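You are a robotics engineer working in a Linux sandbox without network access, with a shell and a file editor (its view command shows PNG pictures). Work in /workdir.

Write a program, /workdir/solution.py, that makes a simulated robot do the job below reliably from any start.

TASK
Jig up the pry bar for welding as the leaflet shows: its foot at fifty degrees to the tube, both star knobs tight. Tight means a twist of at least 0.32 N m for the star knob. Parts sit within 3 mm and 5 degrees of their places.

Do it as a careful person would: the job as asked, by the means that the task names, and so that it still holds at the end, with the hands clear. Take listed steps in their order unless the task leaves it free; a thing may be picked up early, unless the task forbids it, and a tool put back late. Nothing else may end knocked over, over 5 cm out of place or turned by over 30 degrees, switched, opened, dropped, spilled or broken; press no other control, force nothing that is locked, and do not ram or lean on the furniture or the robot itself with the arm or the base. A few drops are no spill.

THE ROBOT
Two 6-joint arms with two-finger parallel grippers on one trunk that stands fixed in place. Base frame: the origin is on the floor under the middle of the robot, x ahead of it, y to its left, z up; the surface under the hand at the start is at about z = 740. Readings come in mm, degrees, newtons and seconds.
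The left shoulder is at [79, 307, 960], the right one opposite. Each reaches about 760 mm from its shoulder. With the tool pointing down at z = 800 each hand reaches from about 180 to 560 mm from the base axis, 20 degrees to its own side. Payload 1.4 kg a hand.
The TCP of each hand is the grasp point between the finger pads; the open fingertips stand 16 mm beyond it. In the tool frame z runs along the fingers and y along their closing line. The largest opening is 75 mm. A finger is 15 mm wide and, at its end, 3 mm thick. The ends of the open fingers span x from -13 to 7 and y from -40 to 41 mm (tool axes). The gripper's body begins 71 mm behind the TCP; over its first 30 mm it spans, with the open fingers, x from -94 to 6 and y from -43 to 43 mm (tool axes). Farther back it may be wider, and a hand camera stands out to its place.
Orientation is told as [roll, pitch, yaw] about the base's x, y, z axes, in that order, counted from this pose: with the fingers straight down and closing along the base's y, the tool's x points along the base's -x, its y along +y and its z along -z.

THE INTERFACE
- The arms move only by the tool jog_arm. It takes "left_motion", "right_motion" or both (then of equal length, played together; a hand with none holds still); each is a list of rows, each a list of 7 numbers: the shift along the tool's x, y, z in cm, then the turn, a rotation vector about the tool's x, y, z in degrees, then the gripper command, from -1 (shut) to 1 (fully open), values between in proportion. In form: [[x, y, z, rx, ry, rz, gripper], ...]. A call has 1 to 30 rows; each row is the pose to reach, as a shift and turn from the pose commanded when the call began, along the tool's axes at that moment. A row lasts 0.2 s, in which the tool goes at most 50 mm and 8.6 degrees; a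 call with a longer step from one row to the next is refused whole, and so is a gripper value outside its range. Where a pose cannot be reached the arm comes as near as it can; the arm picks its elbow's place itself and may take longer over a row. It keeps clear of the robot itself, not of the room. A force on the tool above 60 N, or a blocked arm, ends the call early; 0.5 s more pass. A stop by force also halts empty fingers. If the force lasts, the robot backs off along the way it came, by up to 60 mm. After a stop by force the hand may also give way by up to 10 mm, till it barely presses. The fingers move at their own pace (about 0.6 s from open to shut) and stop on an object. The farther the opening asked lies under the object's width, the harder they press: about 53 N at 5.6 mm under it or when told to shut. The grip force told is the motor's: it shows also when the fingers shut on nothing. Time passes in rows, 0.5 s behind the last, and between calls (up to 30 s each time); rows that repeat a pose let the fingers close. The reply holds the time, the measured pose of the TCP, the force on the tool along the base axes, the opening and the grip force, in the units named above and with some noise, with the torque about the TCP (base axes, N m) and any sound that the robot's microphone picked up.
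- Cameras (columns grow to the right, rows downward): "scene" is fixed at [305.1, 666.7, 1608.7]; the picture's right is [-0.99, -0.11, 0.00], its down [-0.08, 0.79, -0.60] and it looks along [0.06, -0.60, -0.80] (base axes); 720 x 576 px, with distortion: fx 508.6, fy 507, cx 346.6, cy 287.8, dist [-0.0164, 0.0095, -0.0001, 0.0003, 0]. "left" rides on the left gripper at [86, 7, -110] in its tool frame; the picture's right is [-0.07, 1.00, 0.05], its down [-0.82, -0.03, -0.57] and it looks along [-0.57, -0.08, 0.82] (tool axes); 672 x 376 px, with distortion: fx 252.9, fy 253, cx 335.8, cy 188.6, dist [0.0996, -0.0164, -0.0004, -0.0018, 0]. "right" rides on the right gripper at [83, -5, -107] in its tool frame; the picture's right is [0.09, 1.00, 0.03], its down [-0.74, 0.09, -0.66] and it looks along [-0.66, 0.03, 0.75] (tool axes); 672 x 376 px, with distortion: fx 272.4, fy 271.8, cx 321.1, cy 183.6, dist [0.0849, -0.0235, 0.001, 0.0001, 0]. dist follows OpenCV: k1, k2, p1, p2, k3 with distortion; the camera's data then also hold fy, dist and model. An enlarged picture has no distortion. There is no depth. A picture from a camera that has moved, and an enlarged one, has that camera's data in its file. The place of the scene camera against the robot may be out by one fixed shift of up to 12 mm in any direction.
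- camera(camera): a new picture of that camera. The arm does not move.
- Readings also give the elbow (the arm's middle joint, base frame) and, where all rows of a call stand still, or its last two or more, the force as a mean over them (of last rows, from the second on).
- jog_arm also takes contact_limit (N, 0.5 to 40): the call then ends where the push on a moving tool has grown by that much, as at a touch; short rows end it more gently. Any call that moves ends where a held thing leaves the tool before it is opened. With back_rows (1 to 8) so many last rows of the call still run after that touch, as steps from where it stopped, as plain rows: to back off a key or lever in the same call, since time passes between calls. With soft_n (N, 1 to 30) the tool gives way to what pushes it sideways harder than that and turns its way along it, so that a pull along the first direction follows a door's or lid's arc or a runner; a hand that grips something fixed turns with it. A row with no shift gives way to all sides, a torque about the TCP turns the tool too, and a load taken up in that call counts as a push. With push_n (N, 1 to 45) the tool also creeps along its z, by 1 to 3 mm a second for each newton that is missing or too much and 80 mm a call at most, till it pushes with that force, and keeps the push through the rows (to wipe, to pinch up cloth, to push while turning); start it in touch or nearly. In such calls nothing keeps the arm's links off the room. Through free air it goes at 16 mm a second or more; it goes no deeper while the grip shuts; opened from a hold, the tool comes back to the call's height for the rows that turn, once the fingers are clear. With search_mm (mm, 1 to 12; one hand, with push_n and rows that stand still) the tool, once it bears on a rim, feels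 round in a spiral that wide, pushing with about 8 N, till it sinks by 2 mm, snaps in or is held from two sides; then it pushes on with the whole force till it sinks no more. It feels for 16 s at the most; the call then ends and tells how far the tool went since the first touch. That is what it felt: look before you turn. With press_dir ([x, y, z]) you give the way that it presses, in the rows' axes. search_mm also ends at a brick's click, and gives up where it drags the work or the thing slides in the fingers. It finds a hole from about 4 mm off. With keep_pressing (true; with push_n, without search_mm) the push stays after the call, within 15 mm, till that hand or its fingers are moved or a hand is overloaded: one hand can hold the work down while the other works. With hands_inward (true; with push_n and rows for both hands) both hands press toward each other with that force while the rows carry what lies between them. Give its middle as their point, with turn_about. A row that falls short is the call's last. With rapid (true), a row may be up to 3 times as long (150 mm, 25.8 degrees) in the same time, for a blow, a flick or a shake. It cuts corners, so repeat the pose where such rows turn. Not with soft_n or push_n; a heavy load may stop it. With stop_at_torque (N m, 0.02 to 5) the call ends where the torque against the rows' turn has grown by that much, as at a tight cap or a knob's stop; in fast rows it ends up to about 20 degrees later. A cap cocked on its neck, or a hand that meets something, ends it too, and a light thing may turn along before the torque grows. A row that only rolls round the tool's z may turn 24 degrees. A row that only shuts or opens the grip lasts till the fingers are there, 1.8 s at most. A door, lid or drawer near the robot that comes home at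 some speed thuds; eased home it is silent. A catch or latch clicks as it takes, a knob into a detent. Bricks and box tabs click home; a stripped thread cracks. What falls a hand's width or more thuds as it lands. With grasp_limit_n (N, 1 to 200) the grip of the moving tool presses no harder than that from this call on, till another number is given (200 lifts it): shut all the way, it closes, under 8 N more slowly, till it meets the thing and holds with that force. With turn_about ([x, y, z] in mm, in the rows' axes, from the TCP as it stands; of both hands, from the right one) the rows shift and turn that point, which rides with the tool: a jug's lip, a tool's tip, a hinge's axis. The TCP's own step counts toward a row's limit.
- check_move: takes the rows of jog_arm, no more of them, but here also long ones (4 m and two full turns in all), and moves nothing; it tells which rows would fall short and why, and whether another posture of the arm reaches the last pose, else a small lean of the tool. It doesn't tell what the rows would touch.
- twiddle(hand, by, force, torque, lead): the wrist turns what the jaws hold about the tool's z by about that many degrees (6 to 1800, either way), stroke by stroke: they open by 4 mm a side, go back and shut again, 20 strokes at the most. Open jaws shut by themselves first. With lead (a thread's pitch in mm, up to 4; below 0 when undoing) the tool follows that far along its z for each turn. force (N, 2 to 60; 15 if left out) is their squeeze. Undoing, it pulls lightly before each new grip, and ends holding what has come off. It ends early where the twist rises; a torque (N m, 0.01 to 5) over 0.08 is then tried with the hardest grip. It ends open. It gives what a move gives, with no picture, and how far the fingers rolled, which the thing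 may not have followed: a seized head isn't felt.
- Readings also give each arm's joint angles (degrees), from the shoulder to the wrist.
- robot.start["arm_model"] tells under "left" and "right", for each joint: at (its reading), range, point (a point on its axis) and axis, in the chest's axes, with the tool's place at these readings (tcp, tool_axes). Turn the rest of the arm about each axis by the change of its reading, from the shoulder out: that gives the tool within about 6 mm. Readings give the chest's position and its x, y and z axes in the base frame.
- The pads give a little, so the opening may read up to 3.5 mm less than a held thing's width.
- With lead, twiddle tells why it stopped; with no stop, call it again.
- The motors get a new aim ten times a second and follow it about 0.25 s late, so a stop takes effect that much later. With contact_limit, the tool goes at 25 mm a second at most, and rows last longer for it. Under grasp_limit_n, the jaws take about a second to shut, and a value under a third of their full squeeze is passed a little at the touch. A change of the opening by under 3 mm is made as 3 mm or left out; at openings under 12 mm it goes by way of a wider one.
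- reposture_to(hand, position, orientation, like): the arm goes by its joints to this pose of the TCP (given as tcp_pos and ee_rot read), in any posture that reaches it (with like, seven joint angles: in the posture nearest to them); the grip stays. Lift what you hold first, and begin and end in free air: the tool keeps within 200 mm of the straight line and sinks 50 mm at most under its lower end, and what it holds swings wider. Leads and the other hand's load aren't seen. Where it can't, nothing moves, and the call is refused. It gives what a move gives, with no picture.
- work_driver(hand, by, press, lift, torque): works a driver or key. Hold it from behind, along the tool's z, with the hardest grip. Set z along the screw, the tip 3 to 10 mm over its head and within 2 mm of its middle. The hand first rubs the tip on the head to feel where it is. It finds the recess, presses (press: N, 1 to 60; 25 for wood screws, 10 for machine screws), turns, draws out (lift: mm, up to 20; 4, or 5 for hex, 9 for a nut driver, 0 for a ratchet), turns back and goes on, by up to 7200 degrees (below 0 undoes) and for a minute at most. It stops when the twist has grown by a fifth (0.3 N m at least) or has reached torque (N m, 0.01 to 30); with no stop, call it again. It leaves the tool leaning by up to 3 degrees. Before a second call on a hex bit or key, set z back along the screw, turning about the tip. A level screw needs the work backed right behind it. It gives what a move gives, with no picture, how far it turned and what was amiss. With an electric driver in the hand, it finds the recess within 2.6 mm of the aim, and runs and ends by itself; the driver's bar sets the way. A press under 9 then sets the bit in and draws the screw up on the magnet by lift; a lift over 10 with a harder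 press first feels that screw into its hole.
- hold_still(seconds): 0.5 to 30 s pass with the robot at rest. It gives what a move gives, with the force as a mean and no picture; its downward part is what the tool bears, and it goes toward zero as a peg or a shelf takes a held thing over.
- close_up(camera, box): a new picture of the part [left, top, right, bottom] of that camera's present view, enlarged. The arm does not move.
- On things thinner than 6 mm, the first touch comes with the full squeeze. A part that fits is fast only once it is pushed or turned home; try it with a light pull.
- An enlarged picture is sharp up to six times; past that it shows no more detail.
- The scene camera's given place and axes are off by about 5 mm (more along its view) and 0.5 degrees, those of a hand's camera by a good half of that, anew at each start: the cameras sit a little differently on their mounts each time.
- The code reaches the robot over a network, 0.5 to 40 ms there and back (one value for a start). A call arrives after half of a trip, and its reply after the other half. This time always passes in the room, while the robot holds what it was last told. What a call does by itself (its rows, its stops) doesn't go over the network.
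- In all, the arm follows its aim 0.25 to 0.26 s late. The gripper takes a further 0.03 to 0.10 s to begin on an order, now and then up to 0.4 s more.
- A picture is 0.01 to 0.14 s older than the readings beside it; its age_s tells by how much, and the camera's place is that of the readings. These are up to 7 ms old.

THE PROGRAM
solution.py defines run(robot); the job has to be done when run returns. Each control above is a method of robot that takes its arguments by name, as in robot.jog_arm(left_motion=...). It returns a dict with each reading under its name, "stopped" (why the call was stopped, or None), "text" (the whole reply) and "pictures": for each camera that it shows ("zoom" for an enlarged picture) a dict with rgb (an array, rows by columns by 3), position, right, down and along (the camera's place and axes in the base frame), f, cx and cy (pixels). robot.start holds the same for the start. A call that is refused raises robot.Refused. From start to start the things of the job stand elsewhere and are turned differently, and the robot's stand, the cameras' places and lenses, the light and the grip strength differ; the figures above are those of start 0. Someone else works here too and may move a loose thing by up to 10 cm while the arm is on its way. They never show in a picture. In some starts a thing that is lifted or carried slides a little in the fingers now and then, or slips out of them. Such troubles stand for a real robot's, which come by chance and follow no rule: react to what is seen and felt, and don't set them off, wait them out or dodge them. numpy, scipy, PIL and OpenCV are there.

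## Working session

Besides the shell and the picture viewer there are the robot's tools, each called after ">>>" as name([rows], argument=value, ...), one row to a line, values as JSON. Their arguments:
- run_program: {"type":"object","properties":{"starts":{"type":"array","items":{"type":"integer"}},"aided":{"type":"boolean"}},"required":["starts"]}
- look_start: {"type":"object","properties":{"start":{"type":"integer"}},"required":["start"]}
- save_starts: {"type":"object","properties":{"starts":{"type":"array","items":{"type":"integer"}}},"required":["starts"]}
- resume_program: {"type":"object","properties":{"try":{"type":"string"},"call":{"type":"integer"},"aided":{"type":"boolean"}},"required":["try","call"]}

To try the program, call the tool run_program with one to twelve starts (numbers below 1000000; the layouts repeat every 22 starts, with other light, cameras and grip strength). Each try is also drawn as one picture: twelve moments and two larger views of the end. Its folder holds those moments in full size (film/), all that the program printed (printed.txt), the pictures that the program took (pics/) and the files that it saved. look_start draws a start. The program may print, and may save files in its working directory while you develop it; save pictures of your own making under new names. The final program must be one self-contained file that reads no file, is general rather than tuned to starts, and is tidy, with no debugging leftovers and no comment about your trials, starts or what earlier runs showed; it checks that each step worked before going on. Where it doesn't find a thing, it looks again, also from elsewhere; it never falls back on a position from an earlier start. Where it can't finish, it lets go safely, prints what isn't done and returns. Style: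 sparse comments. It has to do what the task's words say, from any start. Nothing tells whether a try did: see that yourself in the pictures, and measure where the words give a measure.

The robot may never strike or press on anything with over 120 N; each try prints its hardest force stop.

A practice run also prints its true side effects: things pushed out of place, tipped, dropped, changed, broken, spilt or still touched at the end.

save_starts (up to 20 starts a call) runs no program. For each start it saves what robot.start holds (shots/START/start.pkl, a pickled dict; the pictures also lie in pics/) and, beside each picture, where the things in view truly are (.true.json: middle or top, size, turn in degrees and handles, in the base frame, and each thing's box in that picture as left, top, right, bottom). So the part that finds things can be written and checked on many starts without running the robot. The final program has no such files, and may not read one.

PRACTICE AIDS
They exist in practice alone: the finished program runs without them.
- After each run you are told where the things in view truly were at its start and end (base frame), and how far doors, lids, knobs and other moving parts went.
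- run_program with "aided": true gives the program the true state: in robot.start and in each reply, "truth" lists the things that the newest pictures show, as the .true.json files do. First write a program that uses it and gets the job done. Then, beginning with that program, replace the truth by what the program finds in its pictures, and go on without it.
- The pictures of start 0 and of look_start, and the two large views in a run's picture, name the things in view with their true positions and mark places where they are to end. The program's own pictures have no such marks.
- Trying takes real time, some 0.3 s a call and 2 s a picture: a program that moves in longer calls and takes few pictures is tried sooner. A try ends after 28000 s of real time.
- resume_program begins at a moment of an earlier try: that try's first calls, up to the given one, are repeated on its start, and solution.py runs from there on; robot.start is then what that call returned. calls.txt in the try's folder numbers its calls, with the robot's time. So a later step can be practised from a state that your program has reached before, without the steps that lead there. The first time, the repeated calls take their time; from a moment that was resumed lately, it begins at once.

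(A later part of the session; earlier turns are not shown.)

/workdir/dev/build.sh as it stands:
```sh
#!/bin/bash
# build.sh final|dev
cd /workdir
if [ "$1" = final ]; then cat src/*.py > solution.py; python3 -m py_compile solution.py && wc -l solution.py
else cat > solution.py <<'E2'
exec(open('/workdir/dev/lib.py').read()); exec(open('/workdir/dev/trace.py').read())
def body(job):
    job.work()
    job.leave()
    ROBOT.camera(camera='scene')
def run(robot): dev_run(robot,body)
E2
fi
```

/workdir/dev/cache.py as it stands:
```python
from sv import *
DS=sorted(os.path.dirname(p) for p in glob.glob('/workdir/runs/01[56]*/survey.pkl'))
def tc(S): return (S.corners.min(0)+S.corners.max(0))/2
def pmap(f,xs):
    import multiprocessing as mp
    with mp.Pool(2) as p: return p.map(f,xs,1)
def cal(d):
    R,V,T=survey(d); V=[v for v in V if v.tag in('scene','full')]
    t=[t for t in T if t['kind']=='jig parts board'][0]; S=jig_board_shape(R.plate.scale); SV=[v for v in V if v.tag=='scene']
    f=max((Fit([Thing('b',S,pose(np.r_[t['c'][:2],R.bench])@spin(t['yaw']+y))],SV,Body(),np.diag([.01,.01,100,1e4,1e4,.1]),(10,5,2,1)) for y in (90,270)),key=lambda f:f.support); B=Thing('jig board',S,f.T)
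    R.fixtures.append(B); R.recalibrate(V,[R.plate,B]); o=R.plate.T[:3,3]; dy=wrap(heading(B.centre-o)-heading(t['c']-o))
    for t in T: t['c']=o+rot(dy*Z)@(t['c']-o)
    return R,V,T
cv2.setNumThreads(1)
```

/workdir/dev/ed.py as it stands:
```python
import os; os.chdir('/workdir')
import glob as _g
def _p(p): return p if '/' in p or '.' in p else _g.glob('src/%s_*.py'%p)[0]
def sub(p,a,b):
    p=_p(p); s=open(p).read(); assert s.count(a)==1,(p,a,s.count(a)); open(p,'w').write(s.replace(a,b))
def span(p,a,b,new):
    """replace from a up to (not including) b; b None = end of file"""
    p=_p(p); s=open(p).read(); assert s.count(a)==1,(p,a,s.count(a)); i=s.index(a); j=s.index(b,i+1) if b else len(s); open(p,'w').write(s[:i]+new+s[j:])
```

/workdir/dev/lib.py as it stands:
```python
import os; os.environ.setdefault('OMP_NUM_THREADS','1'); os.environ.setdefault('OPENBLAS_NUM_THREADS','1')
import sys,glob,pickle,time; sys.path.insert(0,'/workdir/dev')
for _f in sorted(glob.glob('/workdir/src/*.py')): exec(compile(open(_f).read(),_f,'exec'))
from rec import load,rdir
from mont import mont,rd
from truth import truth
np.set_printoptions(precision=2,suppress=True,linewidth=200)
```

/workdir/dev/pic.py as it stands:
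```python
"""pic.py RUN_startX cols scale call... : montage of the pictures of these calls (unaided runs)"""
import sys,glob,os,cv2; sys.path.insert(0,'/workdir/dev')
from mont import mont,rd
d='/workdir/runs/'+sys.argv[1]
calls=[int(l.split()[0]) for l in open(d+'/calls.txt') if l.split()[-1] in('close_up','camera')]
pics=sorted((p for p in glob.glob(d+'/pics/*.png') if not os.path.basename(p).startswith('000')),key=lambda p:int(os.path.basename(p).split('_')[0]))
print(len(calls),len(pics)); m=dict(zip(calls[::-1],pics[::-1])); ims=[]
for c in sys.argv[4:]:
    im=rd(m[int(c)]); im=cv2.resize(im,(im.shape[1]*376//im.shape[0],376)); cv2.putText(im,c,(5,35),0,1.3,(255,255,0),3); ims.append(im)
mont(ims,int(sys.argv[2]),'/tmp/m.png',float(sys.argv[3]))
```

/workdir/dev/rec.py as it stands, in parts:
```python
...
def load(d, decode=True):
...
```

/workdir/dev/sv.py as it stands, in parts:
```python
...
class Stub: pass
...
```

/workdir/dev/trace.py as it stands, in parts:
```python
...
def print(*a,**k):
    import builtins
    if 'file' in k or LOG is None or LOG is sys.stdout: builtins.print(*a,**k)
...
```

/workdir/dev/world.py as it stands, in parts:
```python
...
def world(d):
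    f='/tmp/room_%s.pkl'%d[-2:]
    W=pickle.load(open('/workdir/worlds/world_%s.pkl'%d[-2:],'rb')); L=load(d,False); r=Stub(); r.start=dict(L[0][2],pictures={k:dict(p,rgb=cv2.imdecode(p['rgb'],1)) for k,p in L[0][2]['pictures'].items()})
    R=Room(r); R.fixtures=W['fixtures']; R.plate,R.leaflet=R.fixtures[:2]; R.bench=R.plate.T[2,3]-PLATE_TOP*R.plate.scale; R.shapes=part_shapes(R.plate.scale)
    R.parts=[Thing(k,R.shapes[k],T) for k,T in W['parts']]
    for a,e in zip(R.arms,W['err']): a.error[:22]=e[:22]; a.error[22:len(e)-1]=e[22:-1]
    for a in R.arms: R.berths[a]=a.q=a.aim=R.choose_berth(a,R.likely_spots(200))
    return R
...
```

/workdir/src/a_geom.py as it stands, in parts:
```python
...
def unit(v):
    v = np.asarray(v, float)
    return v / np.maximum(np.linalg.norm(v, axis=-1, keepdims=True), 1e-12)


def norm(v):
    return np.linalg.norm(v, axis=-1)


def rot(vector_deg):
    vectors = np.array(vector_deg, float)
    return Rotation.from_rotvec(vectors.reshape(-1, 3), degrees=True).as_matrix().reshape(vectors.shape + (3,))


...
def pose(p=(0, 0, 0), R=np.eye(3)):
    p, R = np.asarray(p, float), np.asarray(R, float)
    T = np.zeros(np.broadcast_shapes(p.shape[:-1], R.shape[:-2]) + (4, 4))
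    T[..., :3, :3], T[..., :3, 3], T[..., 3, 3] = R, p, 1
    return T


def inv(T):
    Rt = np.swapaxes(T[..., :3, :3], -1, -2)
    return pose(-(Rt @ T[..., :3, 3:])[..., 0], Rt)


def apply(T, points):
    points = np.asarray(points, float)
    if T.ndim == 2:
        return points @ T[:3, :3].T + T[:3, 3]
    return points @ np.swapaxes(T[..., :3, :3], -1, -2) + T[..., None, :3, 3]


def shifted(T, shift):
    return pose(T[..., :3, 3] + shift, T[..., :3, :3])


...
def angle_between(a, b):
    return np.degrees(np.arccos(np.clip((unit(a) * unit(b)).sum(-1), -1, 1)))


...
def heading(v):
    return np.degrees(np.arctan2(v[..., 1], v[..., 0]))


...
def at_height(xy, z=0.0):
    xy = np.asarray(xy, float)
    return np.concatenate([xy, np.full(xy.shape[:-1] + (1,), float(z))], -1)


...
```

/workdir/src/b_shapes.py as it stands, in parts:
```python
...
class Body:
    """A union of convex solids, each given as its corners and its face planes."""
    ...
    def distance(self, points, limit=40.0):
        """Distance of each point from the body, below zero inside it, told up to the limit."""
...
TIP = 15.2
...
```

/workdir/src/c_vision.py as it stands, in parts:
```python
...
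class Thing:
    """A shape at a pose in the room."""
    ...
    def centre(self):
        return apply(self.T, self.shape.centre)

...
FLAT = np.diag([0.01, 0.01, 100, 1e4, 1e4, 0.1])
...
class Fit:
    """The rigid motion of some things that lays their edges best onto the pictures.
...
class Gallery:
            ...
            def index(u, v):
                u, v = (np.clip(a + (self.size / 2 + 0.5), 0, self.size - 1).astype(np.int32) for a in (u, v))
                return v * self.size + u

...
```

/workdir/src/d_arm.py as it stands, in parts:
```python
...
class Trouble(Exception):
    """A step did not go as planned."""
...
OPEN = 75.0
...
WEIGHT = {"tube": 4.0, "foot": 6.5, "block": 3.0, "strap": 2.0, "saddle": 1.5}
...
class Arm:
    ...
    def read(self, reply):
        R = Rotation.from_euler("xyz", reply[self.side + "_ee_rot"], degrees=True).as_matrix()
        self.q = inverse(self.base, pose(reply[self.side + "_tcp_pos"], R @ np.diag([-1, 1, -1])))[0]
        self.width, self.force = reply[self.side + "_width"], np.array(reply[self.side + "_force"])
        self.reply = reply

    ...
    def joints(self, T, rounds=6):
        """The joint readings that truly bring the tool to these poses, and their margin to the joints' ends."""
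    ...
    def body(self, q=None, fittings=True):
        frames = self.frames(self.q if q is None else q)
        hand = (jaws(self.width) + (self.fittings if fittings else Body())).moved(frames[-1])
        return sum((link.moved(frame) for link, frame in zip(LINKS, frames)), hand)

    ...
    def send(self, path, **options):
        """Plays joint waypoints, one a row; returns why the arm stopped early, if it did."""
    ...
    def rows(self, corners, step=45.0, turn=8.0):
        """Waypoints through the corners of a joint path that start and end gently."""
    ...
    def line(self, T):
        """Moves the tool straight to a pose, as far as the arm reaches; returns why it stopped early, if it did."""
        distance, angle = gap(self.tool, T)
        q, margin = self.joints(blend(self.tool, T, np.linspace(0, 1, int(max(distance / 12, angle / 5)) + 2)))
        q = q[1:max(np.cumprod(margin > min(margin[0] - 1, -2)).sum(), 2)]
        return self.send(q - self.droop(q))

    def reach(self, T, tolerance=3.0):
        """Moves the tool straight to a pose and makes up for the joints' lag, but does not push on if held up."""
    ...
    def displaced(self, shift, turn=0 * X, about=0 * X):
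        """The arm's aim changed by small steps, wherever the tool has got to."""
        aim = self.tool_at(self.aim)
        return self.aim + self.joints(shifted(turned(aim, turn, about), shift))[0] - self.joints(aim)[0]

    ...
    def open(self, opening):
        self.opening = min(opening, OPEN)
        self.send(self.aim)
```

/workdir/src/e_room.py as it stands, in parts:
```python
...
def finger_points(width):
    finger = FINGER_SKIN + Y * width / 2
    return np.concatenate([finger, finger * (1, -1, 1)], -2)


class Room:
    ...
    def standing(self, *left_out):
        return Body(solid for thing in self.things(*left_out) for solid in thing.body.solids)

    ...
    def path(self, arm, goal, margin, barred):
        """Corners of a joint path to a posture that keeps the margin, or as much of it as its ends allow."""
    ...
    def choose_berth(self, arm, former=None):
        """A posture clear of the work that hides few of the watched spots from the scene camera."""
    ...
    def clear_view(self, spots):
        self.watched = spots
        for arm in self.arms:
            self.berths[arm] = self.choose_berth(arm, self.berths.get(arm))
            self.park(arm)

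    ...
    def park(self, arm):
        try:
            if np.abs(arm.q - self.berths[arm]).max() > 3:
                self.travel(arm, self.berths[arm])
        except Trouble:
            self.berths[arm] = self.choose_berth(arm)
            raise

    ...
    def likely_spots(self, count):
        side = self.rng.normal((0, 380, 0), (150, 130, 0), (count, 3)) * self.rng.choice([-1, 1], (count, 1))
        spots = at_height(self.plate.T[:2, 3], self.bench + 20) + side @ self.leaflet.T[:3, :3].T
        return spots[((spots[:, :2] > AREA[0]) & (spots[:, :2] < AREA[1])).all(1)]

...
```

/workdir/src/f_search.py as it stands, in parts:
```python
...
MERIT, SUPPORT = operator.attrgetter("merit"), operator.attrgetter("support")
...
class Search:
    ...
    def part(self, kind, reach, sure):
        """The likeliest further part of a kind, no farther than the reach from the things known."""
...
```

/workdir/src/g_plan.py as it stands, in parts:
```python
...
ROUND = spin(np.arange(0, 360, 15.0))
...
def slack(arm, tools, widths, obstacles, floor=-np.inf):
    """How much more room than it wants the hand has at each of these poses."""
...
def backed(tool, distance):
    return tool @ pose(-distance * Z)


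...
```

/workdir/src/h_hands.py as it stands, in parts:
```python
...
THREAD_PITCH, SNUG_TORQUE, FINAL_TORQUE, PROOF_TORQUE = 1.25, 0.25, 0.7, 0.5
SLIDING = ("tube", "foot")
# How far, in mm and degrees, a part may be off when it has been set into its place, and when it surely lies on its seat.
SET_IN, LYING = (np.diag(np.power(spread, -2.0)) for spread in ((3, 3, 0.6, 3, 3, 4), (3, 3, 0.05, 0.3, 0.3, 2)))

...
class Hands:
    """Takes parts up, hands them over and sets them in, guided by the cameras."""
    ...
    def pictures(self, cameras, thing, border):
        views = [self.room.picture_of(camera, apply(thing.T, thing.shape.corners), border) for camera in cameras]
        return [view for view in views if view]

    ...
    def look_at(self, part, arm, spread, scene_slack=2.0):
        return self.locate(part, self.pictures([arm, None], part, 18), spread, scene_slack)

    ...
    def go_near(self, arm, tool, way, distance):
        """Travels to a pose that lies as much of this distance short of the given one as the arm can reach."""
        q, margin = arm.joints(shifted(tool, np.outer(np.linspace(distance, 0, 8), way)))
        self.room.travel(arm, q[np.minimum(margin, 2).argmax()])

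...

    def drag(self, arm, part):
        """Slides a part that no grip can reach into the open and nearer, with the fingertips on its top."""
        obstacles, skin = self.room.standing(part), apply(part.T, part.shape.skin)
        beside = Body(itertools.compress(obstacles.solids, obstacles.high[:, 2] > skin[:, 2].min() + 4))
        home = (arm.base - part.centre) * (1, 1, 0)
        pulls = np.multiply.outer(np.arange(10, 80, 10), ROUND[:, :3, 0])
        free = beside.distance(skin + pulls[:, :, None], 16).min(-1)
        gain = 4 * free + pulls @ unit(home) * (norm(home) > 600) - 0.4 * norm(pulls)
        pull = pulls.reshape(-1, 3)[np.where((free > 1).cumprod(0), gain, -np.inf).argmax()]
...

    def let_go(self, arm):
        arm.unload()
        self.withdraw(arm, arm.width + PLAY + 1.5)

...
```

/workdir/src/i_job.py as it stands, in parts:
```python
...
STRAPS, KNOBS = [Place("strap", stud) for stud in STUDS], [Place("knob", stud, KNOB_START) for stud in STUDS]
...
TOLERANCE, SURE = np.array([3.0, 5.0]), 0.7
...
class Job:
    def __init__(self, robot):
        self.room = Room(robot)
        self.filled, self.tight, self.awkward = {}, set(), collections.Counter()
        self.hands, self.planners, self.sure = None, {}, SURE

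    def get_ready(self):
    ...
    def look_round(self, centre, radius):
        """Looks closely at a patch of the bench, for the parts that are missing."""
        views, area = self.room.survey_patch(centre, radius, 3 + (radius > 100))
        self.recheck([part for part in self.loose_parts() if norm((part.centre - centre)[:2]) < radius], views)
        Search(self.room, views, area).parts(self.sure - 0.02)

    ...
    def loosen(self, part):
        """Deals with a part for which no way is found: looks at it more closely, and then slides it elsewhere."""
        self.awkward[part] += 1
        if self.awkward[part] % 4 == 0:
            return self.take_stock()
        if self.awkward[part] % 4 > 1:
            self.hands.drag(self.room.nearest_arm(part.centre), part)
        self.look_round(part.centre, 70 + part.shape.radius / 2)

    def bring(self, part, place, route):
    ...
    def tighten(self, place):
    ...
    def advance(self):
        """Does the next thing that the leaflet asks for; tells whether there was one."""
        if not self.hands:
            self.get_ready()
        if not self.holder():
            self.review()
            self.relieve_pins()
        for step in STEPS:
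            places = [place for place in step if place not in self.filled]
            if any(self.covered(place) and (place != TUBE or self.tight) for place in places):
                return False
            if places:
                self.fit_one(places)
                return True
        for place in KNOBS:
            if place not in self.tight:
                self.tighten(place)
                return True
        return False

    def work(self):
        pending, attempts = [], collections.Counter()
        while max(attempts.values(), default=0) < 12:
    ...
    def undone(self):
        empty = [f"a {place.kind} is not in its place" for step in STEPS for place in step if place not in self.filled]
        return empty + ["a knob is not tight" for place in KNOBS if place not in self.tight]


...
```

View /tmp/m.png

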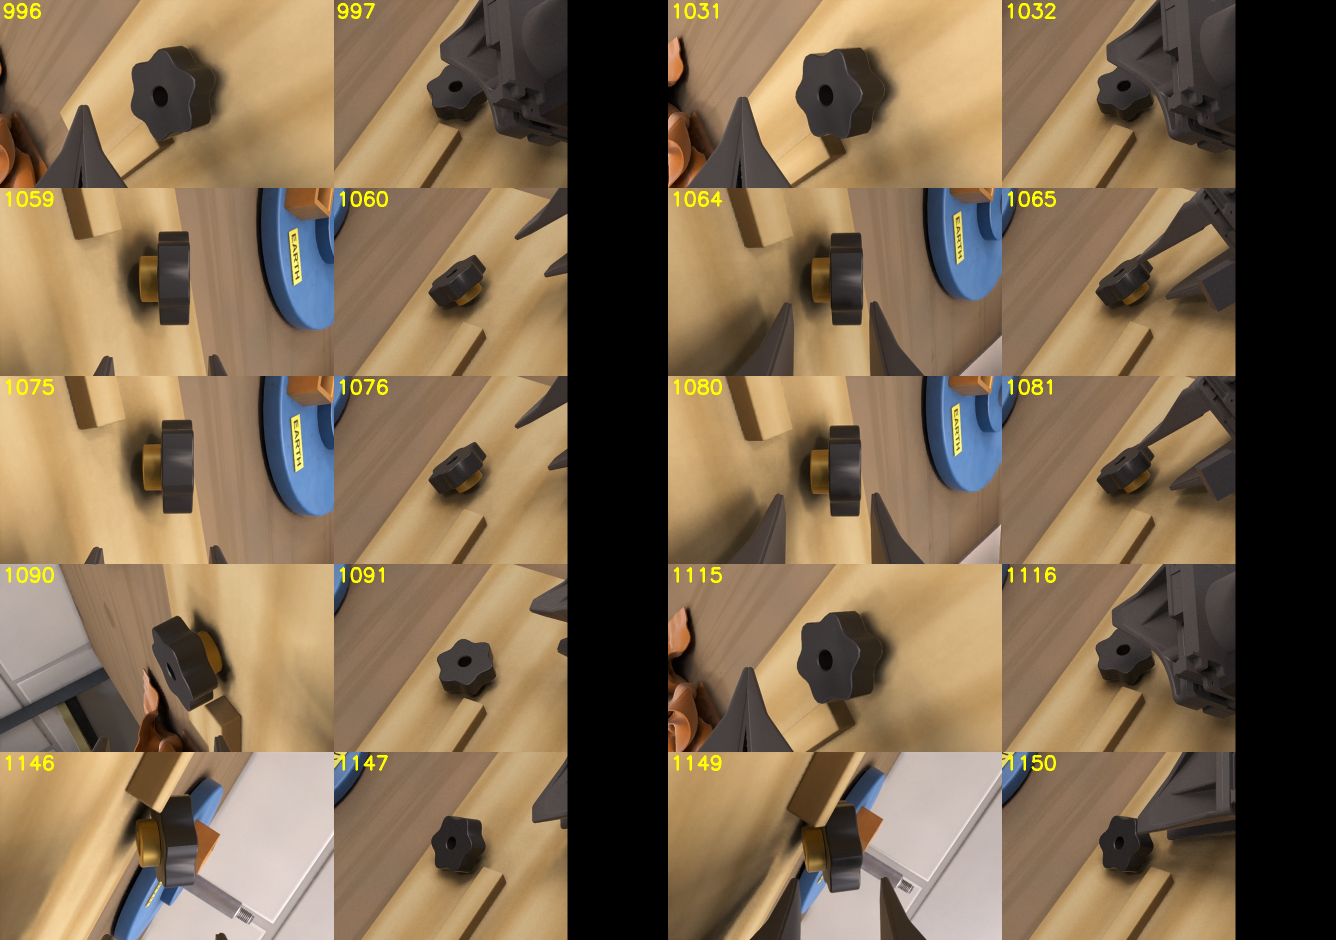

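```bash
cd /workdir; sed -n 1,200p src/e_room.py; grep -n "def board" -A32 src/f_search.py
```

```text
# -------------------------------------------------------------------- room

BENCH_GUESS, SIZE_SPREAD = 740.0, 0.015
AREA = np.array([(130.0, -580), (880, 800)])
WORK_RADIUS, SHOULDER_RADIUS = 655.0, 110.0
JOINT_REACH = np.array([6, 6, 5, 3, 3, 2])
FINGER_SKIN = np.vstack([Body.of(FINGER[0]).skin(3.5), Body.of(*FINGER[1:]).skin(7)])
PALM_SKIN = PALM.skin(11)
LINK_SKINS = [link.skin(28) for link in LINKS]


def finger_points(width):
    finger = FINGER_SKIN + Y * width / 2
    return np.concatenate([finger, finger * (1, -1, 1)], -2)


class Room:
    """The two arms, the cameras, and all that is known to stand on the bench."""

    def __init__(self, robot):
        self.robot, self.rng = robot, np.random.default_rng(0)
        self.arms = [Arm(robot, "left"), Arm(robot, "right")]
        self.arms[0].partner, self.arms[1].partner = self.arms[::-1]
        picture = robot.start["pictures"]["scene"]
        self.scene = View(picture, camera_pose(picture), None)
        self.bench = BENCH_GUESS
        self.plate, self.leaflet, self.fixtures, self.parts, self.seated = None, None, [], [], []
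        self.berths, self.shapes, self.watched = {}, {}, None

    def things(self, *left_out):
        """Everything that is known to stand on the bench."""
        left_out += tuple(arm.load for arm in self.arms)
        return [thing for thing in self.fixtures + self.parts if thing not in left_out]

    def standing(self, *left_out):
        return Body(solid for thing in self.things(*left_out) for solid in thing.body.solids)

    @property
    def trunk(self):
        """The robot's trunk, placed by where the arms' feet have been found."""
        left, right = (arm.base + arm.error[6:9] for arm in self.arms)
        given = np.mean([arm.base for arm in self.arms], 0)
        return TRUNK.moved(pose((left + right) / 2, rot(align(Y, left - right))) @ pose(-given))

    def top_at(self, spot):
        """The height of the bench, board or plate under a spot."""
        heights = self.bench + np.arange(0.5, 32)
        solid = sum((thing.body for thing in self.fixtures), Body()).distance(at_height(spot[:2]) + heights[:, None] * Z) < 0
        return self.bench + solid.sum()

    def nearest_arm(self, spot):
        return min(self.arms, key=lambda arm: norm(arm.base - spot))

    def in_the_way_of(self, arm):
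        return self.standing() + arm.partner.body() + arm.partner.cargo() + self.trunk

    def elbow_room(self, points):
        """How far points lie inside the space that is free of walls: round the robot, and round the jig."""
        xy, side = points[..., :2], self.scene.eye[1]
        own = np.min([xy[..., 1] - min(-440, side), max(440, side) - xy[..., 1], 480 - xy[..., 0]], 0)
        return np.maximum(own, WORK_RADIUS - norm(xy - self.plate.T[:2, 3])) if self.plate else own

    def clearance(self, arm, q, obstacles, floor=None, hand=True):
        """How far the arm and its load stay from everything, itself included, in each of these postures."""
        frames = arm.frames(np.reshape(q, (-1, 6)))
        outline = arm.outline - arm.jaw_travel * (OPEN - (arm.width if hand else 40))
        outline = np.vstack([outline, apply(arm.grip, arm.load.shape.skin)]) if arm.load and hand else outline
        outer = apply(frames[-1], outline)
        points = np.concatenate([outer] * hand + [apply(frames[i], LINK_SKINS[i]) for i in (2, 3)], 1)
        gaps = [obstacles.distance(points).min(1), self.elbow_room(points).min(1) + 25,
                points[..., 2].min(1) - (self.bench if floor is None else floor)]
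        as_read = forward(arm.base, np.reshape(q, (-1, 6)))
        gaps += [2 * TRUNK.distance(apply(as_read, outline)).min(1) - 8, norm(as_read[:, :3, 3] - arm.base) - SHOULDER_RADIUS]
        far_out = outer[:, norm(outline + TOOL) > 80]
        gaps += [LINKS[i].distance(apply(inv(frames[i]), far_out)).min(1) + 15 for i in range(3)]
        wrist_reach = (inv(frames[0]) @ frames[4])[:, 0, 3]
        return np.min(gaps + [wrist_reach - 50], 0)

    def path(self, arm, goal, margin, barred):
        """Corners of a joint path to a posture that keeps the margin, or as much of it as its ends allow."""
        obstacles, start = self.in_the_way_of(arm), arm.q
        ends = arm.tool_at(np.array([start, goal]))
        snug = np.minimum(self.clearance(arm, [start, goal], obstacles), margin)

        def free(a, b):
            if a is start and any(unit((b - a) * JOINT_REACH) @ unit(way * JOINT_REACH) > 0.9 for way in barred):
                return False
            q = np.linspace(a, b, 4 + int(np.abs(b - a) @ JOINT_REACH / 20))
            for some in (q[::-6], q):
                distance, angle = gap(ends[:, None], arm.tool_at(some)[None])
                need = np.minimum(snug[:, None] - 3 + (distance + angle) * margin / 250, margin).min(0)
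                if (self.clearance(arm, some, obstacles) < need).any():
                    return False
            return True

        def exits(length):
            for branches, T in zip(trees, ends):
                for way in (Z, -T[:3, 2]):
                    q, spare = arm.joints(shifted(T, length * way))
                    q = q if spare > 0 else np.clip(branches[0][0] - (0, length / 7, 0, 0, 0, 0), LOW, HIGH)
                    yield q

        def detours():
            for length in (40, 90, 160):
                yield from exits(length)
            for attempt in range(120):
                via = start + self.rng.uniform(0, 1, 6) * (goal - start) + self.rng.normal(0, 8 + attempt / 4, 6)
                yield np.clip(via + (0, -20, 5, 0, 0, 0), LOW + (4, 4, 27, 4, 4, 4), HIGH - 4)

        trees = [[[start]], [[goal]]]
        if free(start, goal):
            return [goal]
        for via in detours():
            links = [next((branch + [via] for branch in branches[:7] + branches[7:][-3:] if free(branch[-1], via)), None)
                     for branches in trees]
            if all(links):
                return links[0][1:] + links[1][-2::-1]
            for branches, link in zip(trees, links):
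                branches += [link] * bool(link)
        return None

    def travel(self, arm, goal):
        """Takes the arm to a posture along a path that touches nothing, and along another where the robot bars it."""
        goal, barred = np.clip(goal, LOW + 1, HIGH - 1), []
        while len(barred) < 8 and (corners := self.path(arm, goal, 25, barred) or self.path(arm, goal, 12, barred)):
            arm.fix, corners = np.eye(4), corners - arm.droop(np.array(corners))
            rows = np.vstack([arm.aim, arm.rows(corners, *((30, 6) if arm.load else ()))])
            stopped = arm.send(rows[1:])
            if not stopped:
                return
            if stopped != "out of reach":
                raise Trouble(f"the {arm.side} arm was stopped: {stopped}")
            reached = norm(rows[:-1] - arm.q).argmin()
            barred.append(rows[reached + 1] - rows[reached])
            arm.send(arm.rows(rows[reached::-1][:3]))
        raise Trouble(f"the {arm.side} arm finds no free path")

    def choose_berth(self, arm, former=None):
        """A posture clear of the work that hides few of the watched spots from the scene camera."""
        q = self.rng.uniform((0, -70, 70, 0, 0, -60), (135, 45, 160, 82, 0, 60), (500, 6)) * (arm.sign, 1, 1, 1, 1, 1)
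        q = q if former is None else np.vstack([former, q])
        hand = apply(arm.tool_at(q), arm.outline)
        compact = (norm((hand - arm.base)[..., :2]).max(1) < 400) & (hand[..., 0].max(1) < 330)
        aside = ((hand[..., 1] * arm.sign).min(1) > 400) & bool(self.plate)
        q = q[compact | aside]
        gaps = self.clearance(arm, q, self.standing() + self.trunk, self.bench + 130)
        q = q[gaps >= min(35, np.sort(gaps)[-6])][:70]
        hidden = [arm.body(posture).hides(self.watched, self.scene.eye, -15).mean() for posture in q]
        return q[np.argmin(hidden + np.minimum(norm(q - arm.q), 50) / 2000 + np.abs(q[:, 0] - 60 * arm.sign) / 3000)]

    def clear_view(self, spots):
        self.watched = spots
        for arm in self.arms:
            self.berths[arm] = self.choose_berth(arm, self.berths.get(arm))
            self.park(arm)

    def parked(self, arm):
        return arm.body(self.berths[arm])

    def park(self, arm):
        try:
            if np.abs(arm.q - self.berths[arm]).max() > 3:
                self.travel(arm, self.berths[arm])
        except Trouble:
            self.berths[arm] = self.choose_berth(arm)
            raise

    def picture(self, arm, frame):
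        """A close-up by an arm's camera, or by the scene camera if no arm is given."""
        reply = self.robot.close_up(camera=arm.side if arm else "scene", box=[float(v) for v in np.ravel(frame)])
        if arm:
            arm.read_picture(reply["pictures"]["zoom"])
        robot_body = sum((a.body(fittings=a is not arm) for a in self.arms), self.trunk)
        return View(reply["pictures"]["zoom"], self.camera(arm).T, robot_body, arm)

    def camera(self, arm):
        if arm is None:
            return self.scene
        arm.lens.T = arm.tool @ arm.mount()
        return arm.lens

    def picture_of(self, arm, points, border=8.0):
        """A close-up of these points with a border in mm, or None if the camera does not face them."""
        lens = self.camera(arm)
        pixels = lens.project(points)
        border = border * lens.f / norm(points - lens.eye).min() + 3
        low, high = np.clip([pixels.min(0) - border, pixels.max(0) + border], 0, lens.size)
        if (high - low).min() < border:
            return None
        half = lens.size / 2 * max(((high - low) / lens.size).max(), 1 / 7)
        middle = np.clip((low + high) / 2, half, lens.size - half)
        return self.picture(arm, [middle - half, middle + half])

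    def viewpoints(self, arm, target, distance, slant, count=1500, above=17.0):
        """Postures in which the hand's camera sees the target over its fingers."""
        angles = self.rng.uniform((-180, 180 - slant[1], -180), (180, 180 - slant[0], 180), (count, 3))
        R = Rotation.from_euler("ZYZ", angles, degrees=True).as_matrix()
        cameras = pose(target - R[..., 2] * self.rng.uniform(*distance, (count, 1)), R @ rot(-above * X))
132:    def board(self, shapes, sure):
133-        """Finds a board, of one of these shapes, that lies flat on the bench."""
134-        room, known = self.room, self.room.standing()
135-        for _ in range(3):
136-            found = []
137-            for shape in shapes:
138-                heights = room.bench + np.r_[-6, 6]
139-                seeds = self.evidence.level_poses(shape, [np.eye(4)], heights, self.within(400), 4, room.rng)
140-                for T, turn in itertools.product(seeds, (0, 180)):
141-                    board = Thing("board", shape, pose(at_height(T[:2, 3], room.bench)) @ spin(heading(T[:3, 0]) + turn))
142-                    views = best_views(self.views, board.centre, 120, known)
143-                    fit = Fit([board], views, known, FLAT, (10, 5, 2), [3.0 * bool(view.arm) for view in views])
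144-                    board.T, board.merit = fit.T, fit.found.sum() / (fit.expected.sum() + 1000)
145-                    found += [board] * int(board.merit > sure)
146-            if found:
147-                return self.accept(max(found, key=MERIT), room.fixtures)
148-        return None
149-
150-    def accept(self, thing, among):
151-        among.append(thing)
152-        self.evidence.explain(thing)
153-        return thing
154-
155-    def parts(self, sure):
156-        """Adds the missing parts that it is sure of; returns the best guesses for the others."""
157-        guesses = []
158-        for reach in (150, 400):
159-            guesses = []
160-            for kind in missing_kinds(self.room):
161-                if not any(guess.kind == kind for guess in guesses):
162-                    thing = self.part(kind, reach, sure)
163-                    self.accept(thing, self.room.parts) if thing.merit > sure else guesses.append(thing)
164-        return guesses
```

```bash
cd /workdir; ls runs/049_start128 runs/039_start106 runs/039_start84 runs/033_start62; ls runs/049_start128/cp 2>/dev/null | tail; grep -h "STOCK" runs/0{48,49,51,52}_*/log.txt | awk '{print $5}' | sort | uniq -c; ls worlds; cat dev/off.py; tail -8 dev/trace.py
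```

```text
runs/033_start62:
calls.txt
film.png
log.txt
printed.txt
solution.py

runs/039_start106:
calls.txt
film.png
log.txt
printed.txt
solution.py

runs/039_start84:
calls.txt
film.png
log.txt
printed.txt
solution.py

runs/049_start128:
calls.txt
film
film.png
log.txt
o
printed.txt
solution.py
      2 1
     39 2
world_44.pkl
world_46.pkl
world_47.pkl
world_48.pkl
world_49.pkl
world_50.pkl
world_51.pkl
world_52.pkl
world_53.pkl
world_54.pkl
world_55.pkl
world_56.pkl
world_57.pkl
world_58.pkl
world_59.pkl
world_60.pkl
world_61.pkl
world_62.pkl
world_64.pkl
world_65.pkl
world_67.pkl
import sys; sys.path.insert(0,"/workdir/dev")
"""Offline access to a checkpoint: job=cp('023',391)."""
from cache import *
for _f in sorted(glob.glob('/workdir/src/*.py')): exec(compile(open(_f).read(),_f,'exec'))
exec(open('/workdir/dev/trace.py').read())
def cp(run,n,start=''):
    global ROBOT,LOG
    ROBOT=Stub(); LOG=sys.stdout
    return restore(glob.glob('/workdir/runs/%s_start%s*/cp/%04d.pkl'%(run,start,n))[0])
        else: job=Job(r); job.get_ready()
        body(job)
    except Exception: say('CRASH',traceback.format_exc(-3) if 'DEV LIMIT' not in traceback.format_exc() else 'DEV LIMIT')
    say('END cpu %d mem %d'%(time.process_time(),resource.getrusage(0).ru_maxrss//1000),len(JOB.filled),len(JOB.tight))
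def print(*a,**k):
    import builtins
    if 'file' in k or LOG is None or LOG is sys.stdout: builtins.print(*a,**k)
SETBACKS=(Trouble,)
```

```bash
cd /workdir; python - <<'E'
exec(open('/workdir/dev/ed.py').read())
s=open('src/h_hands.py').read()
a=s.index('    def drag(self, arm, part):'); b=s.index('    def let_go(self, arm):')
new='''    def poise(self, arm, spot, pull, obstacles):
        """Brings the shut fingertips over a spot from which they can go on by the pull; returns their pose at that spot."""
        leans = rot(np.outer(np.arange(100, 180, 3), unit(np.cross(arm.base - spot, Z))))
        tools = backed(pose(spot, leans)[:, None] @ ROUND, TIP).reshape(-1, 4, 4)
        tools[:, 2, 3] += spot[2] - apply(tools, finger_points(0))[..., 2].min(1)
        ends = np.array([tools, shifted(tools, pull)])
        spare = np.min([*arm.joints(ends)[1]] + [slack(arm, end, 0, obstacles, self.room.bench) for end in ends], 0)
        if spare.max() < -2:
            raise Trouble(f"the {arm.side} hand cannot get at what it is to slide")
        tool = tools[(np.minimum(spare, 3) - 3 * tools[:, 2, 2]).argmax()]
        self.room.park(arm.partner)
        arm.open(0)
        self.go_near(arm, shifted(tool, 25 * Z), Z, 10)
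        return tool

    def drag(self, arm, part):
        """Slides a part that no grip can reach into the open and nearer, with the fingertips on its top."""
        obstacles, skin = self.room.standing(part), apply(part.T, part.shape.skin)
        beside = Body(itertools.compress(obstacles.solids, obstacles.high[:, 2] > skin[:, 2].min() + 4))
        home = (arm.base - part.centre) * (1, 1, 0)
        free = beside.distance(skin + PULLS[:, :, None], 16).min(-1)
        if free[0].max() <= 1:
            raise Trouble(f"the {part.kind} is hemmed in")
        gain = 4 * free + PULLS @ unit(home) * (norm(home) > FAR) - 0.4 * norm(PULLS)
        pull = PULLS.reshape(-1, 3)[np.where((free > 1).cumprod(0), gain, -np.inf).argmax()]
        top = skin[skin[:, 2] > skin[:, 2].max() - 2]
        spot = top[np.exp(-norm(top[:, None] - top) / 10).sum(1).argmax()]
        touch = shifted(self.poise(arm, spot, pull, obstacles), -part.centre)
        self.look_at(part, arm, (4, 3))
        arm.reach(shifted(touch, part.centre + 5 * Z), 1.5)
        pressed = arm.force[2] + 6 + 3 * WEIGHT.get(part.kind, 0)
        for step in range(10):
            if step < 4 or arm.force[2] < pressed:
                arm.send(arm.displaced(-3 * Z))
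        arm.send(arm.rows([arm.displaced(pull + 4 * unit(pull))], 8))
        part.T = shifted(part.T, pull)
        arm.line(shifted(arm.tool, 35 * Z))
        arm.open(OPEN)

    def towing_way(self, board, home):
        """The free shift of a board, about along its length, that brings it farthest homeward; None if none helps."""
        others = self.room.standing(board, *self.room.lying_on(board))
        free = others.distance(apply(board.T, board.shape.skin) + PULLS[:, :, None], 16).min(-1) > 8
        gain = PULLS @ unit(home) * free.cumprod(0) * (np.abs(unit(PULLS) @ board.T[:3, 0]) > 0.96)
        return PULLS.reshape(-1, 3)[gain.argmax()] if gain.max() > 25 else None

    def tow(self, board, pull):
        """Slides a board with all that lies on it, with the fingertips behind its nearest rail."""
        room, way = self.room, unit(pull)
        arm, moved = room.nearest_arm(board.centre), [board] + room.lying_on(board)
        low, high = board.shape.body.low[1:], board.shape.body.high[1:]
        rails = apply(board.T, np.c_[(low + high)[:, 0] / 2, np.clip(0, low[:, 1] + 20, high[:, 1] - 20), low[:, 2] + 3])
        spot = rails[norm(rails - arm.base).argmin()] - 26 * way
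        tool = self.poise(arm, spot, pull + 12 * way, room.standing(board))
        arm.reach(tool, 1.5)
        for share in (0.25, 0.5, 0.75, 1):
            arm.reach(shifted(tool, share * (pull + 12 * way)))
        arm.line(shifted(arm.tool, 45 * Z - 10 * way))
        arm.open(OPEN)
        for thing in moved:
            thing.T = shifted(thing.T, pull)
        room.clear_view(apply(board.T, board.shape.corners))
        views, cover = self.pictures([None], board, 60), room.standing(board)
        fit = max((Fit([Thing(board.kind, board.shape, shifted(board.T, -short * pull))], views, cover, FLAT, (15, 8, 4, 2))
                   for short in (0, 0.3, 0.6, 1)), key=SUPPORT)
        correction = fit.T @ inv(board.T)
        for thing in moved:
            thing.T = correction @ thing.T

'''
open('src/h_hands.py','w').write(s[:a]+new+s[b:])
sub('h','''SLIDING = ("tube", "foot")
''','''SLIDING = ("tube", "foot")
PULLS, FAR = np.multiply.outer(np.arange(10, 80, 10), ROUND[:, :3, 0]), 600.0
''')
sub('e','''    def nearest_arm(self, spot):''','''    def lying_on(self, board):
        return [part for part in self.parts if board.body.distance(at_height(part.centre[:2], self.bench + 6)) < 0]

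    def nearest_arm(self, spot):''')
sub('i','''        self.hands, self.planners, self.sure = None, {}, SURE
''','''        self.hands, self.planners, self.sure, self.board_home = None, {}, SURE, None
''')
sub('i','''        if self.awkward[part] % 4 > 1:
            self.hands.drag(self.room.nearest_arm(part.centre), part)
        self.look_round(part.centre, 70 + part.shape.radius / 2)
''','''        if self.awkward[part] % 4 > 1 and not self.draw_board_nearer(part):
            self.hands.drag(self.room.nearest_arm(part.centre), part)
        self.look_round(part.centre, 70 + part.shape.radius / 2)

    def draw_board_nearer(self, part):
        """Where a part lies far off on a board, slides that board nearer for a while; tells whether it did."""
        room = self.room
        home = (room.nearest_arm(part.centre).base - part.centre) * (1, 1, 0)
        for board in room.fixtures[2:]:
            if self.board_home is None and norm(home) > FAR and part in room.lying_on(board):
                if (pull := self.hands.towing_way(board, home)) is not None:
                    self.board_home = board.centre
                    self.hands.tow(board, pull)
                    return True
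        return False

    def displaced_boards(self):
        boards = [] if self.board_home is None else self.room.fixtures[2:]
        return [board for board in boards if 25 < norm(board.centre - self.board_home) < 120]
''')
sub('i','''                self.tighten(place)
                return True
        return False
''','''                self.tighten(place)
                return True
        for board in self.displaced_boards():
            self.hands.tow(board, (self.board_home - board.centre) * (1, 1, 0))
        return bool(self.displaced_boards())
''')
sub('i','''        return empty + ["a knob is not tight" for place in KNOBS if place not in self.tight]
''','''        loose = ["a knob is not tight" for place in KNOBS if place not in self.tight]
        return empty + loose + ["a board is not back in its place" for _ in self.displaced_boards()]
''')
E
cat dev/world.py | head -30; cat dev/top.py
```

```text
from cache import *
def world(d):
    f='/tmp/room_%s.pkl'%d[-2:]
    W=pickle.load(open('/workdir/worlds/world_%s.pkl'%d[-2:],'rb')); L=load(d,False); r=Stub(); r.start=dict(L[0][2],pictures={k:dict(p,rgb=cv2.imdecode(p['rgb'],1)) for k,p in L[0][2]['pictures'].items()})
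    R=Room(r); R.fixtures=W['fixtures']; R.plate,R.leaflet=R.fixtures[:2]; R.bench=R.plate.T[2,3]-PLATE_TOP*R.plate.scale; R.shapes=part_shapes(R.plate.scale)
    R.parts=[Thing(k,R.shapes[k],T) for k,T in W['parts']]
    for a,e in zip(R.arms,W['err']): a.error[:22]=e[:22]; a.error[22:len(e)-1]=e[22:-1]
    for a in R.arms: R.berths[a]=a.q=a.aim=R.choose_berth(a,R.likely_spots(200))
    return R
STEPS_=[('chill',CHILL_HOLE,0,0)]+[('saddle',h,0,0) for h in SADDLE_HOLES]+[('pin',h,0,0) for h in PIN_HOLES]+[('block',BLOCK_HOLES[0],0,0),('tube',CHILL_HOLE,15,0),('sleeve',CHILL_HOLE,15,0),('foot',(86.6,-74.4),0,50)]+[('strap',h,0,0) for h in STUDS]+[('knob',h,52,0) for h in STUDS]
"""top.py NN...: plan view of stored worlds"""
from world import *
COL={'pin':(40,40,220),'chill':(60,130,220),'saddle':(220,120,40),'block':(30,210,230),'tube':(40,70,120),'sleeve':(200,200,200),'foot':(60,100,140),'strap':(60,170,60),'knob':(30,30,30),'plate':(130,130,130),'board':(150,200,230),'leaflet':(230,230,230)}
def draw(R,tag,extra=()):
    k=.47; im=np.full((int(780*k),int(1400*k),3),255,np.uint8); px=lambda p:np.int32(np.c_[(780-p[:,1])*k,(900-p[:,0])*k]*16)
    sol=[(s[:,2].max(),s,COL.get(t.kind,(255,0,255))) for t in R.things() for s in clouds(t.body)]+[(s[:,2].max(),s,(255,0,255)) for b in extra for s in clouds(b)]
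    for _,s,c in sorted(sol,key=lambda a:a[0]):
        h=cv2.convexHull(px(s)); 
        if c!=(255,0,255): cv2.fillConvexPoly(im,h,c,cv2.LINE_AA,4)
        cv2.polylines(im,[h],True,(0,0,0) if c!=(255,0,255) else c,1,cv2.LINE_AA,4)
    for a in R.arms:
        for r in (545,740): cv2.circle(im,tuple(map(int,px(a.base[None])[0])),int(r*k*16),(180,180,180),1,cv2.LINE_AA,4)
    cv2.putText(im,tag,(4,24),0,.8,(0,0,0),2); return im
def clouds(b): return [s[0] if isinstance(s,tuple) else s for s in b.solids]
if __name__=='__main__':
    ims=[draw(world(d),d[-2:]) for d in DS if d[-2:] in sys.argv[1:]]
    while len(ims)%3: ims.append(ims[0]*0)
    cv2.imwrite('/tmp/m.png',np.vstack([np.hstack(ims[i:i+3]) for i in range(0,len(ims),3)]))
```

```bash
cd /workdir/dev; cat cache.py | head -30; cat > /tmp/t.py <<'E'
import sys; sys.path.insert(0,'/workdir/dev')
from world import *
d=[d for d in DS if d.endswith('62')][0]
R=world(d); H=Hands(R)
k=max((p for p in R.parts if p.kind=='knob'),key=lambda p:p.centre[0]); R.parts=[k]
for b in R.fixtures[2:]:
    print(b.centre.round(),heading(b.T[:3,0]),[p.kind for p in R.lying_on(b)])
arm=R.arms[0]; home=(arm.base-k.centre)*(1,1,0); pull=H.towing_way(b,home); print(k.centre,home,pull)
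for sgn in (1,-1):
    way=unit(sgn*pull); low, high = b.shape.body.low[1:], b.shape.body.high[1:]
    rails = apply(b.T, np.c_[(low + high)[:, 0] / 2, np.clip(0, low[:, 1] + 20, high[:, 1] - 20), low[:, 2] + 3]); print(rails)
    spot = rails[norm(rails - arm.base).argmin()] - 26 * way
    R.park=lambda a:0; arm.open=lambda w:0; H.go_near=lambda *a:0
    t=H.poise(arm,spot,sgn*pull+12*way,R.standing(b)); print(t.round(2),angle_between(t[:3,2],-Z),[round(b.body.distance(apply(shifted(t,s*way+0*Z),finger_points(0))).min(),1) for s in range(0,20,2)])
    b.T=shifted(b.T,pull)
E
python /tmp/t.py
```

```text
from sv import *
DS=sorted(os.path.dirname(p) for p in glob.glob('/workdir/runs/01[56]*/survey.pkl'))
def tc(S): return (S.corners.min(0)+S.corners.max(0))/2
def pmap(f,xs):
    import multiprocessing as mp
    with mp.Pool(2) as p: return p.map(f,xs,1)
def cal(d):
    R,V,T=survey(d); V=[v for v in V if v.tag in('scene','full')]
    t=[t for t in T if t['kind']=='jig parts board'][0]; S=jig_board_shape(R.plate.scale); SV=[v for v in V if v.tag=='scene']
    f=max((Fit([Thing('b',S,pose(np.r_[t['c'][:2],R.bench])@spin(t['yaw']+y))],SV,Body(),np.diag([.01,.01,100,1e4,1e4,.1]),(10,5,2,1)) for y in (90,270)),key=lambda f:f.support); B=Thing('jig board',S,f.T)
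    R.fixtures.append(B); R.recalibrate(V,[R.plate,B]); o=R.plate.T[:3,3]; dy=wrap(heading(B.centre-o)-heading(t['c']-o))
    for t in T: t['c']=o+rot(dy*Z)@(t['c']-o)
    return R,V,T
cv2.setNumThreads(1)Traceback (most recent call last):
  File "/tmp/t.py", line 4, in <module>
    R=world(d); H=Hands(R)
  File "/workdir/dev/world.py", line 4, in world
    W=pickle.load(open('/workdir/worlds/world_%s.pkl'%d[-2:],'rb')); L=load(d,False); r=Stub(); r.start=dict(L[0][2],pictures={k:dict(p,rgb=cv2.imdecode(p['rgb'],1)) for k,p in L[0][2]['pictures'].items()})
                                                                       ~~~~^^^^^^^^^
  File "/workdir/dev/rec.py", line 23, in load
    with open(os.path.join(d,'rec.pkl'),'rb') as f:
         ~~~~^^^^^^^^^^^^^^^^^^^^^^^^^^^^^^^^
FileNotFoundError: [Errno 2] No such file or directory: '/workdir/runs/016_start62/rec.pkl'
```

```bash
cd /workdir/dev; python - <<'E'
s=open('world.py').read()
a=s.index("L=load(d,False); "); b=s.index("\n",a)
s=s[:a]+"r=Stub(); r.start=pickle.load(open('/workdir/shots/%s/start.pkl'%d[-2:],'rb'))"+s[b:]
s=s.replace("R.berths[a]=a.q=a.aim=R.choose_berth(a,R.likely_spots(200))","R.watched=R.likely_spots(200); R.berths[a]=a.q=a.aim=R.choose_berth(a)")
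open('world.py','w').write(s)
E
python /tmp/t.py
```

```text
[ 372. -287.  746.] -25.911851604728877 []
[714. 295. 742.] -26.822226966769136 ['knob']
[811.49 239.92 763.18] [-751.49   60.08    0.  ] [-60.62  35.     0.  ]
[[635.12 378.28 751.34]
 [827.88 280.81 751.29]]
[[  0.04   0.97   0.24 653.98]
 [  1.    -0.05   0.03 364.88]
 [  0.04   0.24  -0.97 767.02]
 [  0.     0.     0.     1.  ]] 14.000000000000027 [np.float64(3.0), np.float64(3.0), np.float64(3.0), np.float64(3.0), np.float64(2.5), np.float64(0.5), np.float64(-0.3), np.float64(-2.1), np.float64(-3.4), np.float64(-5.2)]
[[574.5  413.28 751.34]
 [767.26 315.81 751.29]]
[[  0.48  -0.87   0.08 550.7 ]
 [ -0.88  -0.48   0.02 425.95]
 [  0.02  -0.08  -1.   766.87]
 [  0.     0.     0.     1.  ]] 4.999999999999992 [np.float64(3.0), np.float64(3.0), np.float64(3.0), np.float64(3.0), np.float64(3.0), np.float64(1.5), np.float64(-0.5), np.float64(-2.5), np.float64(-4.1), np.float64(-4.9)]
```

```bash
cd /workdir; dev/build.sh dev; rm -rf runs/053_start1{47,48,49,51,53,54}/pics
```

```text
(no output)
```

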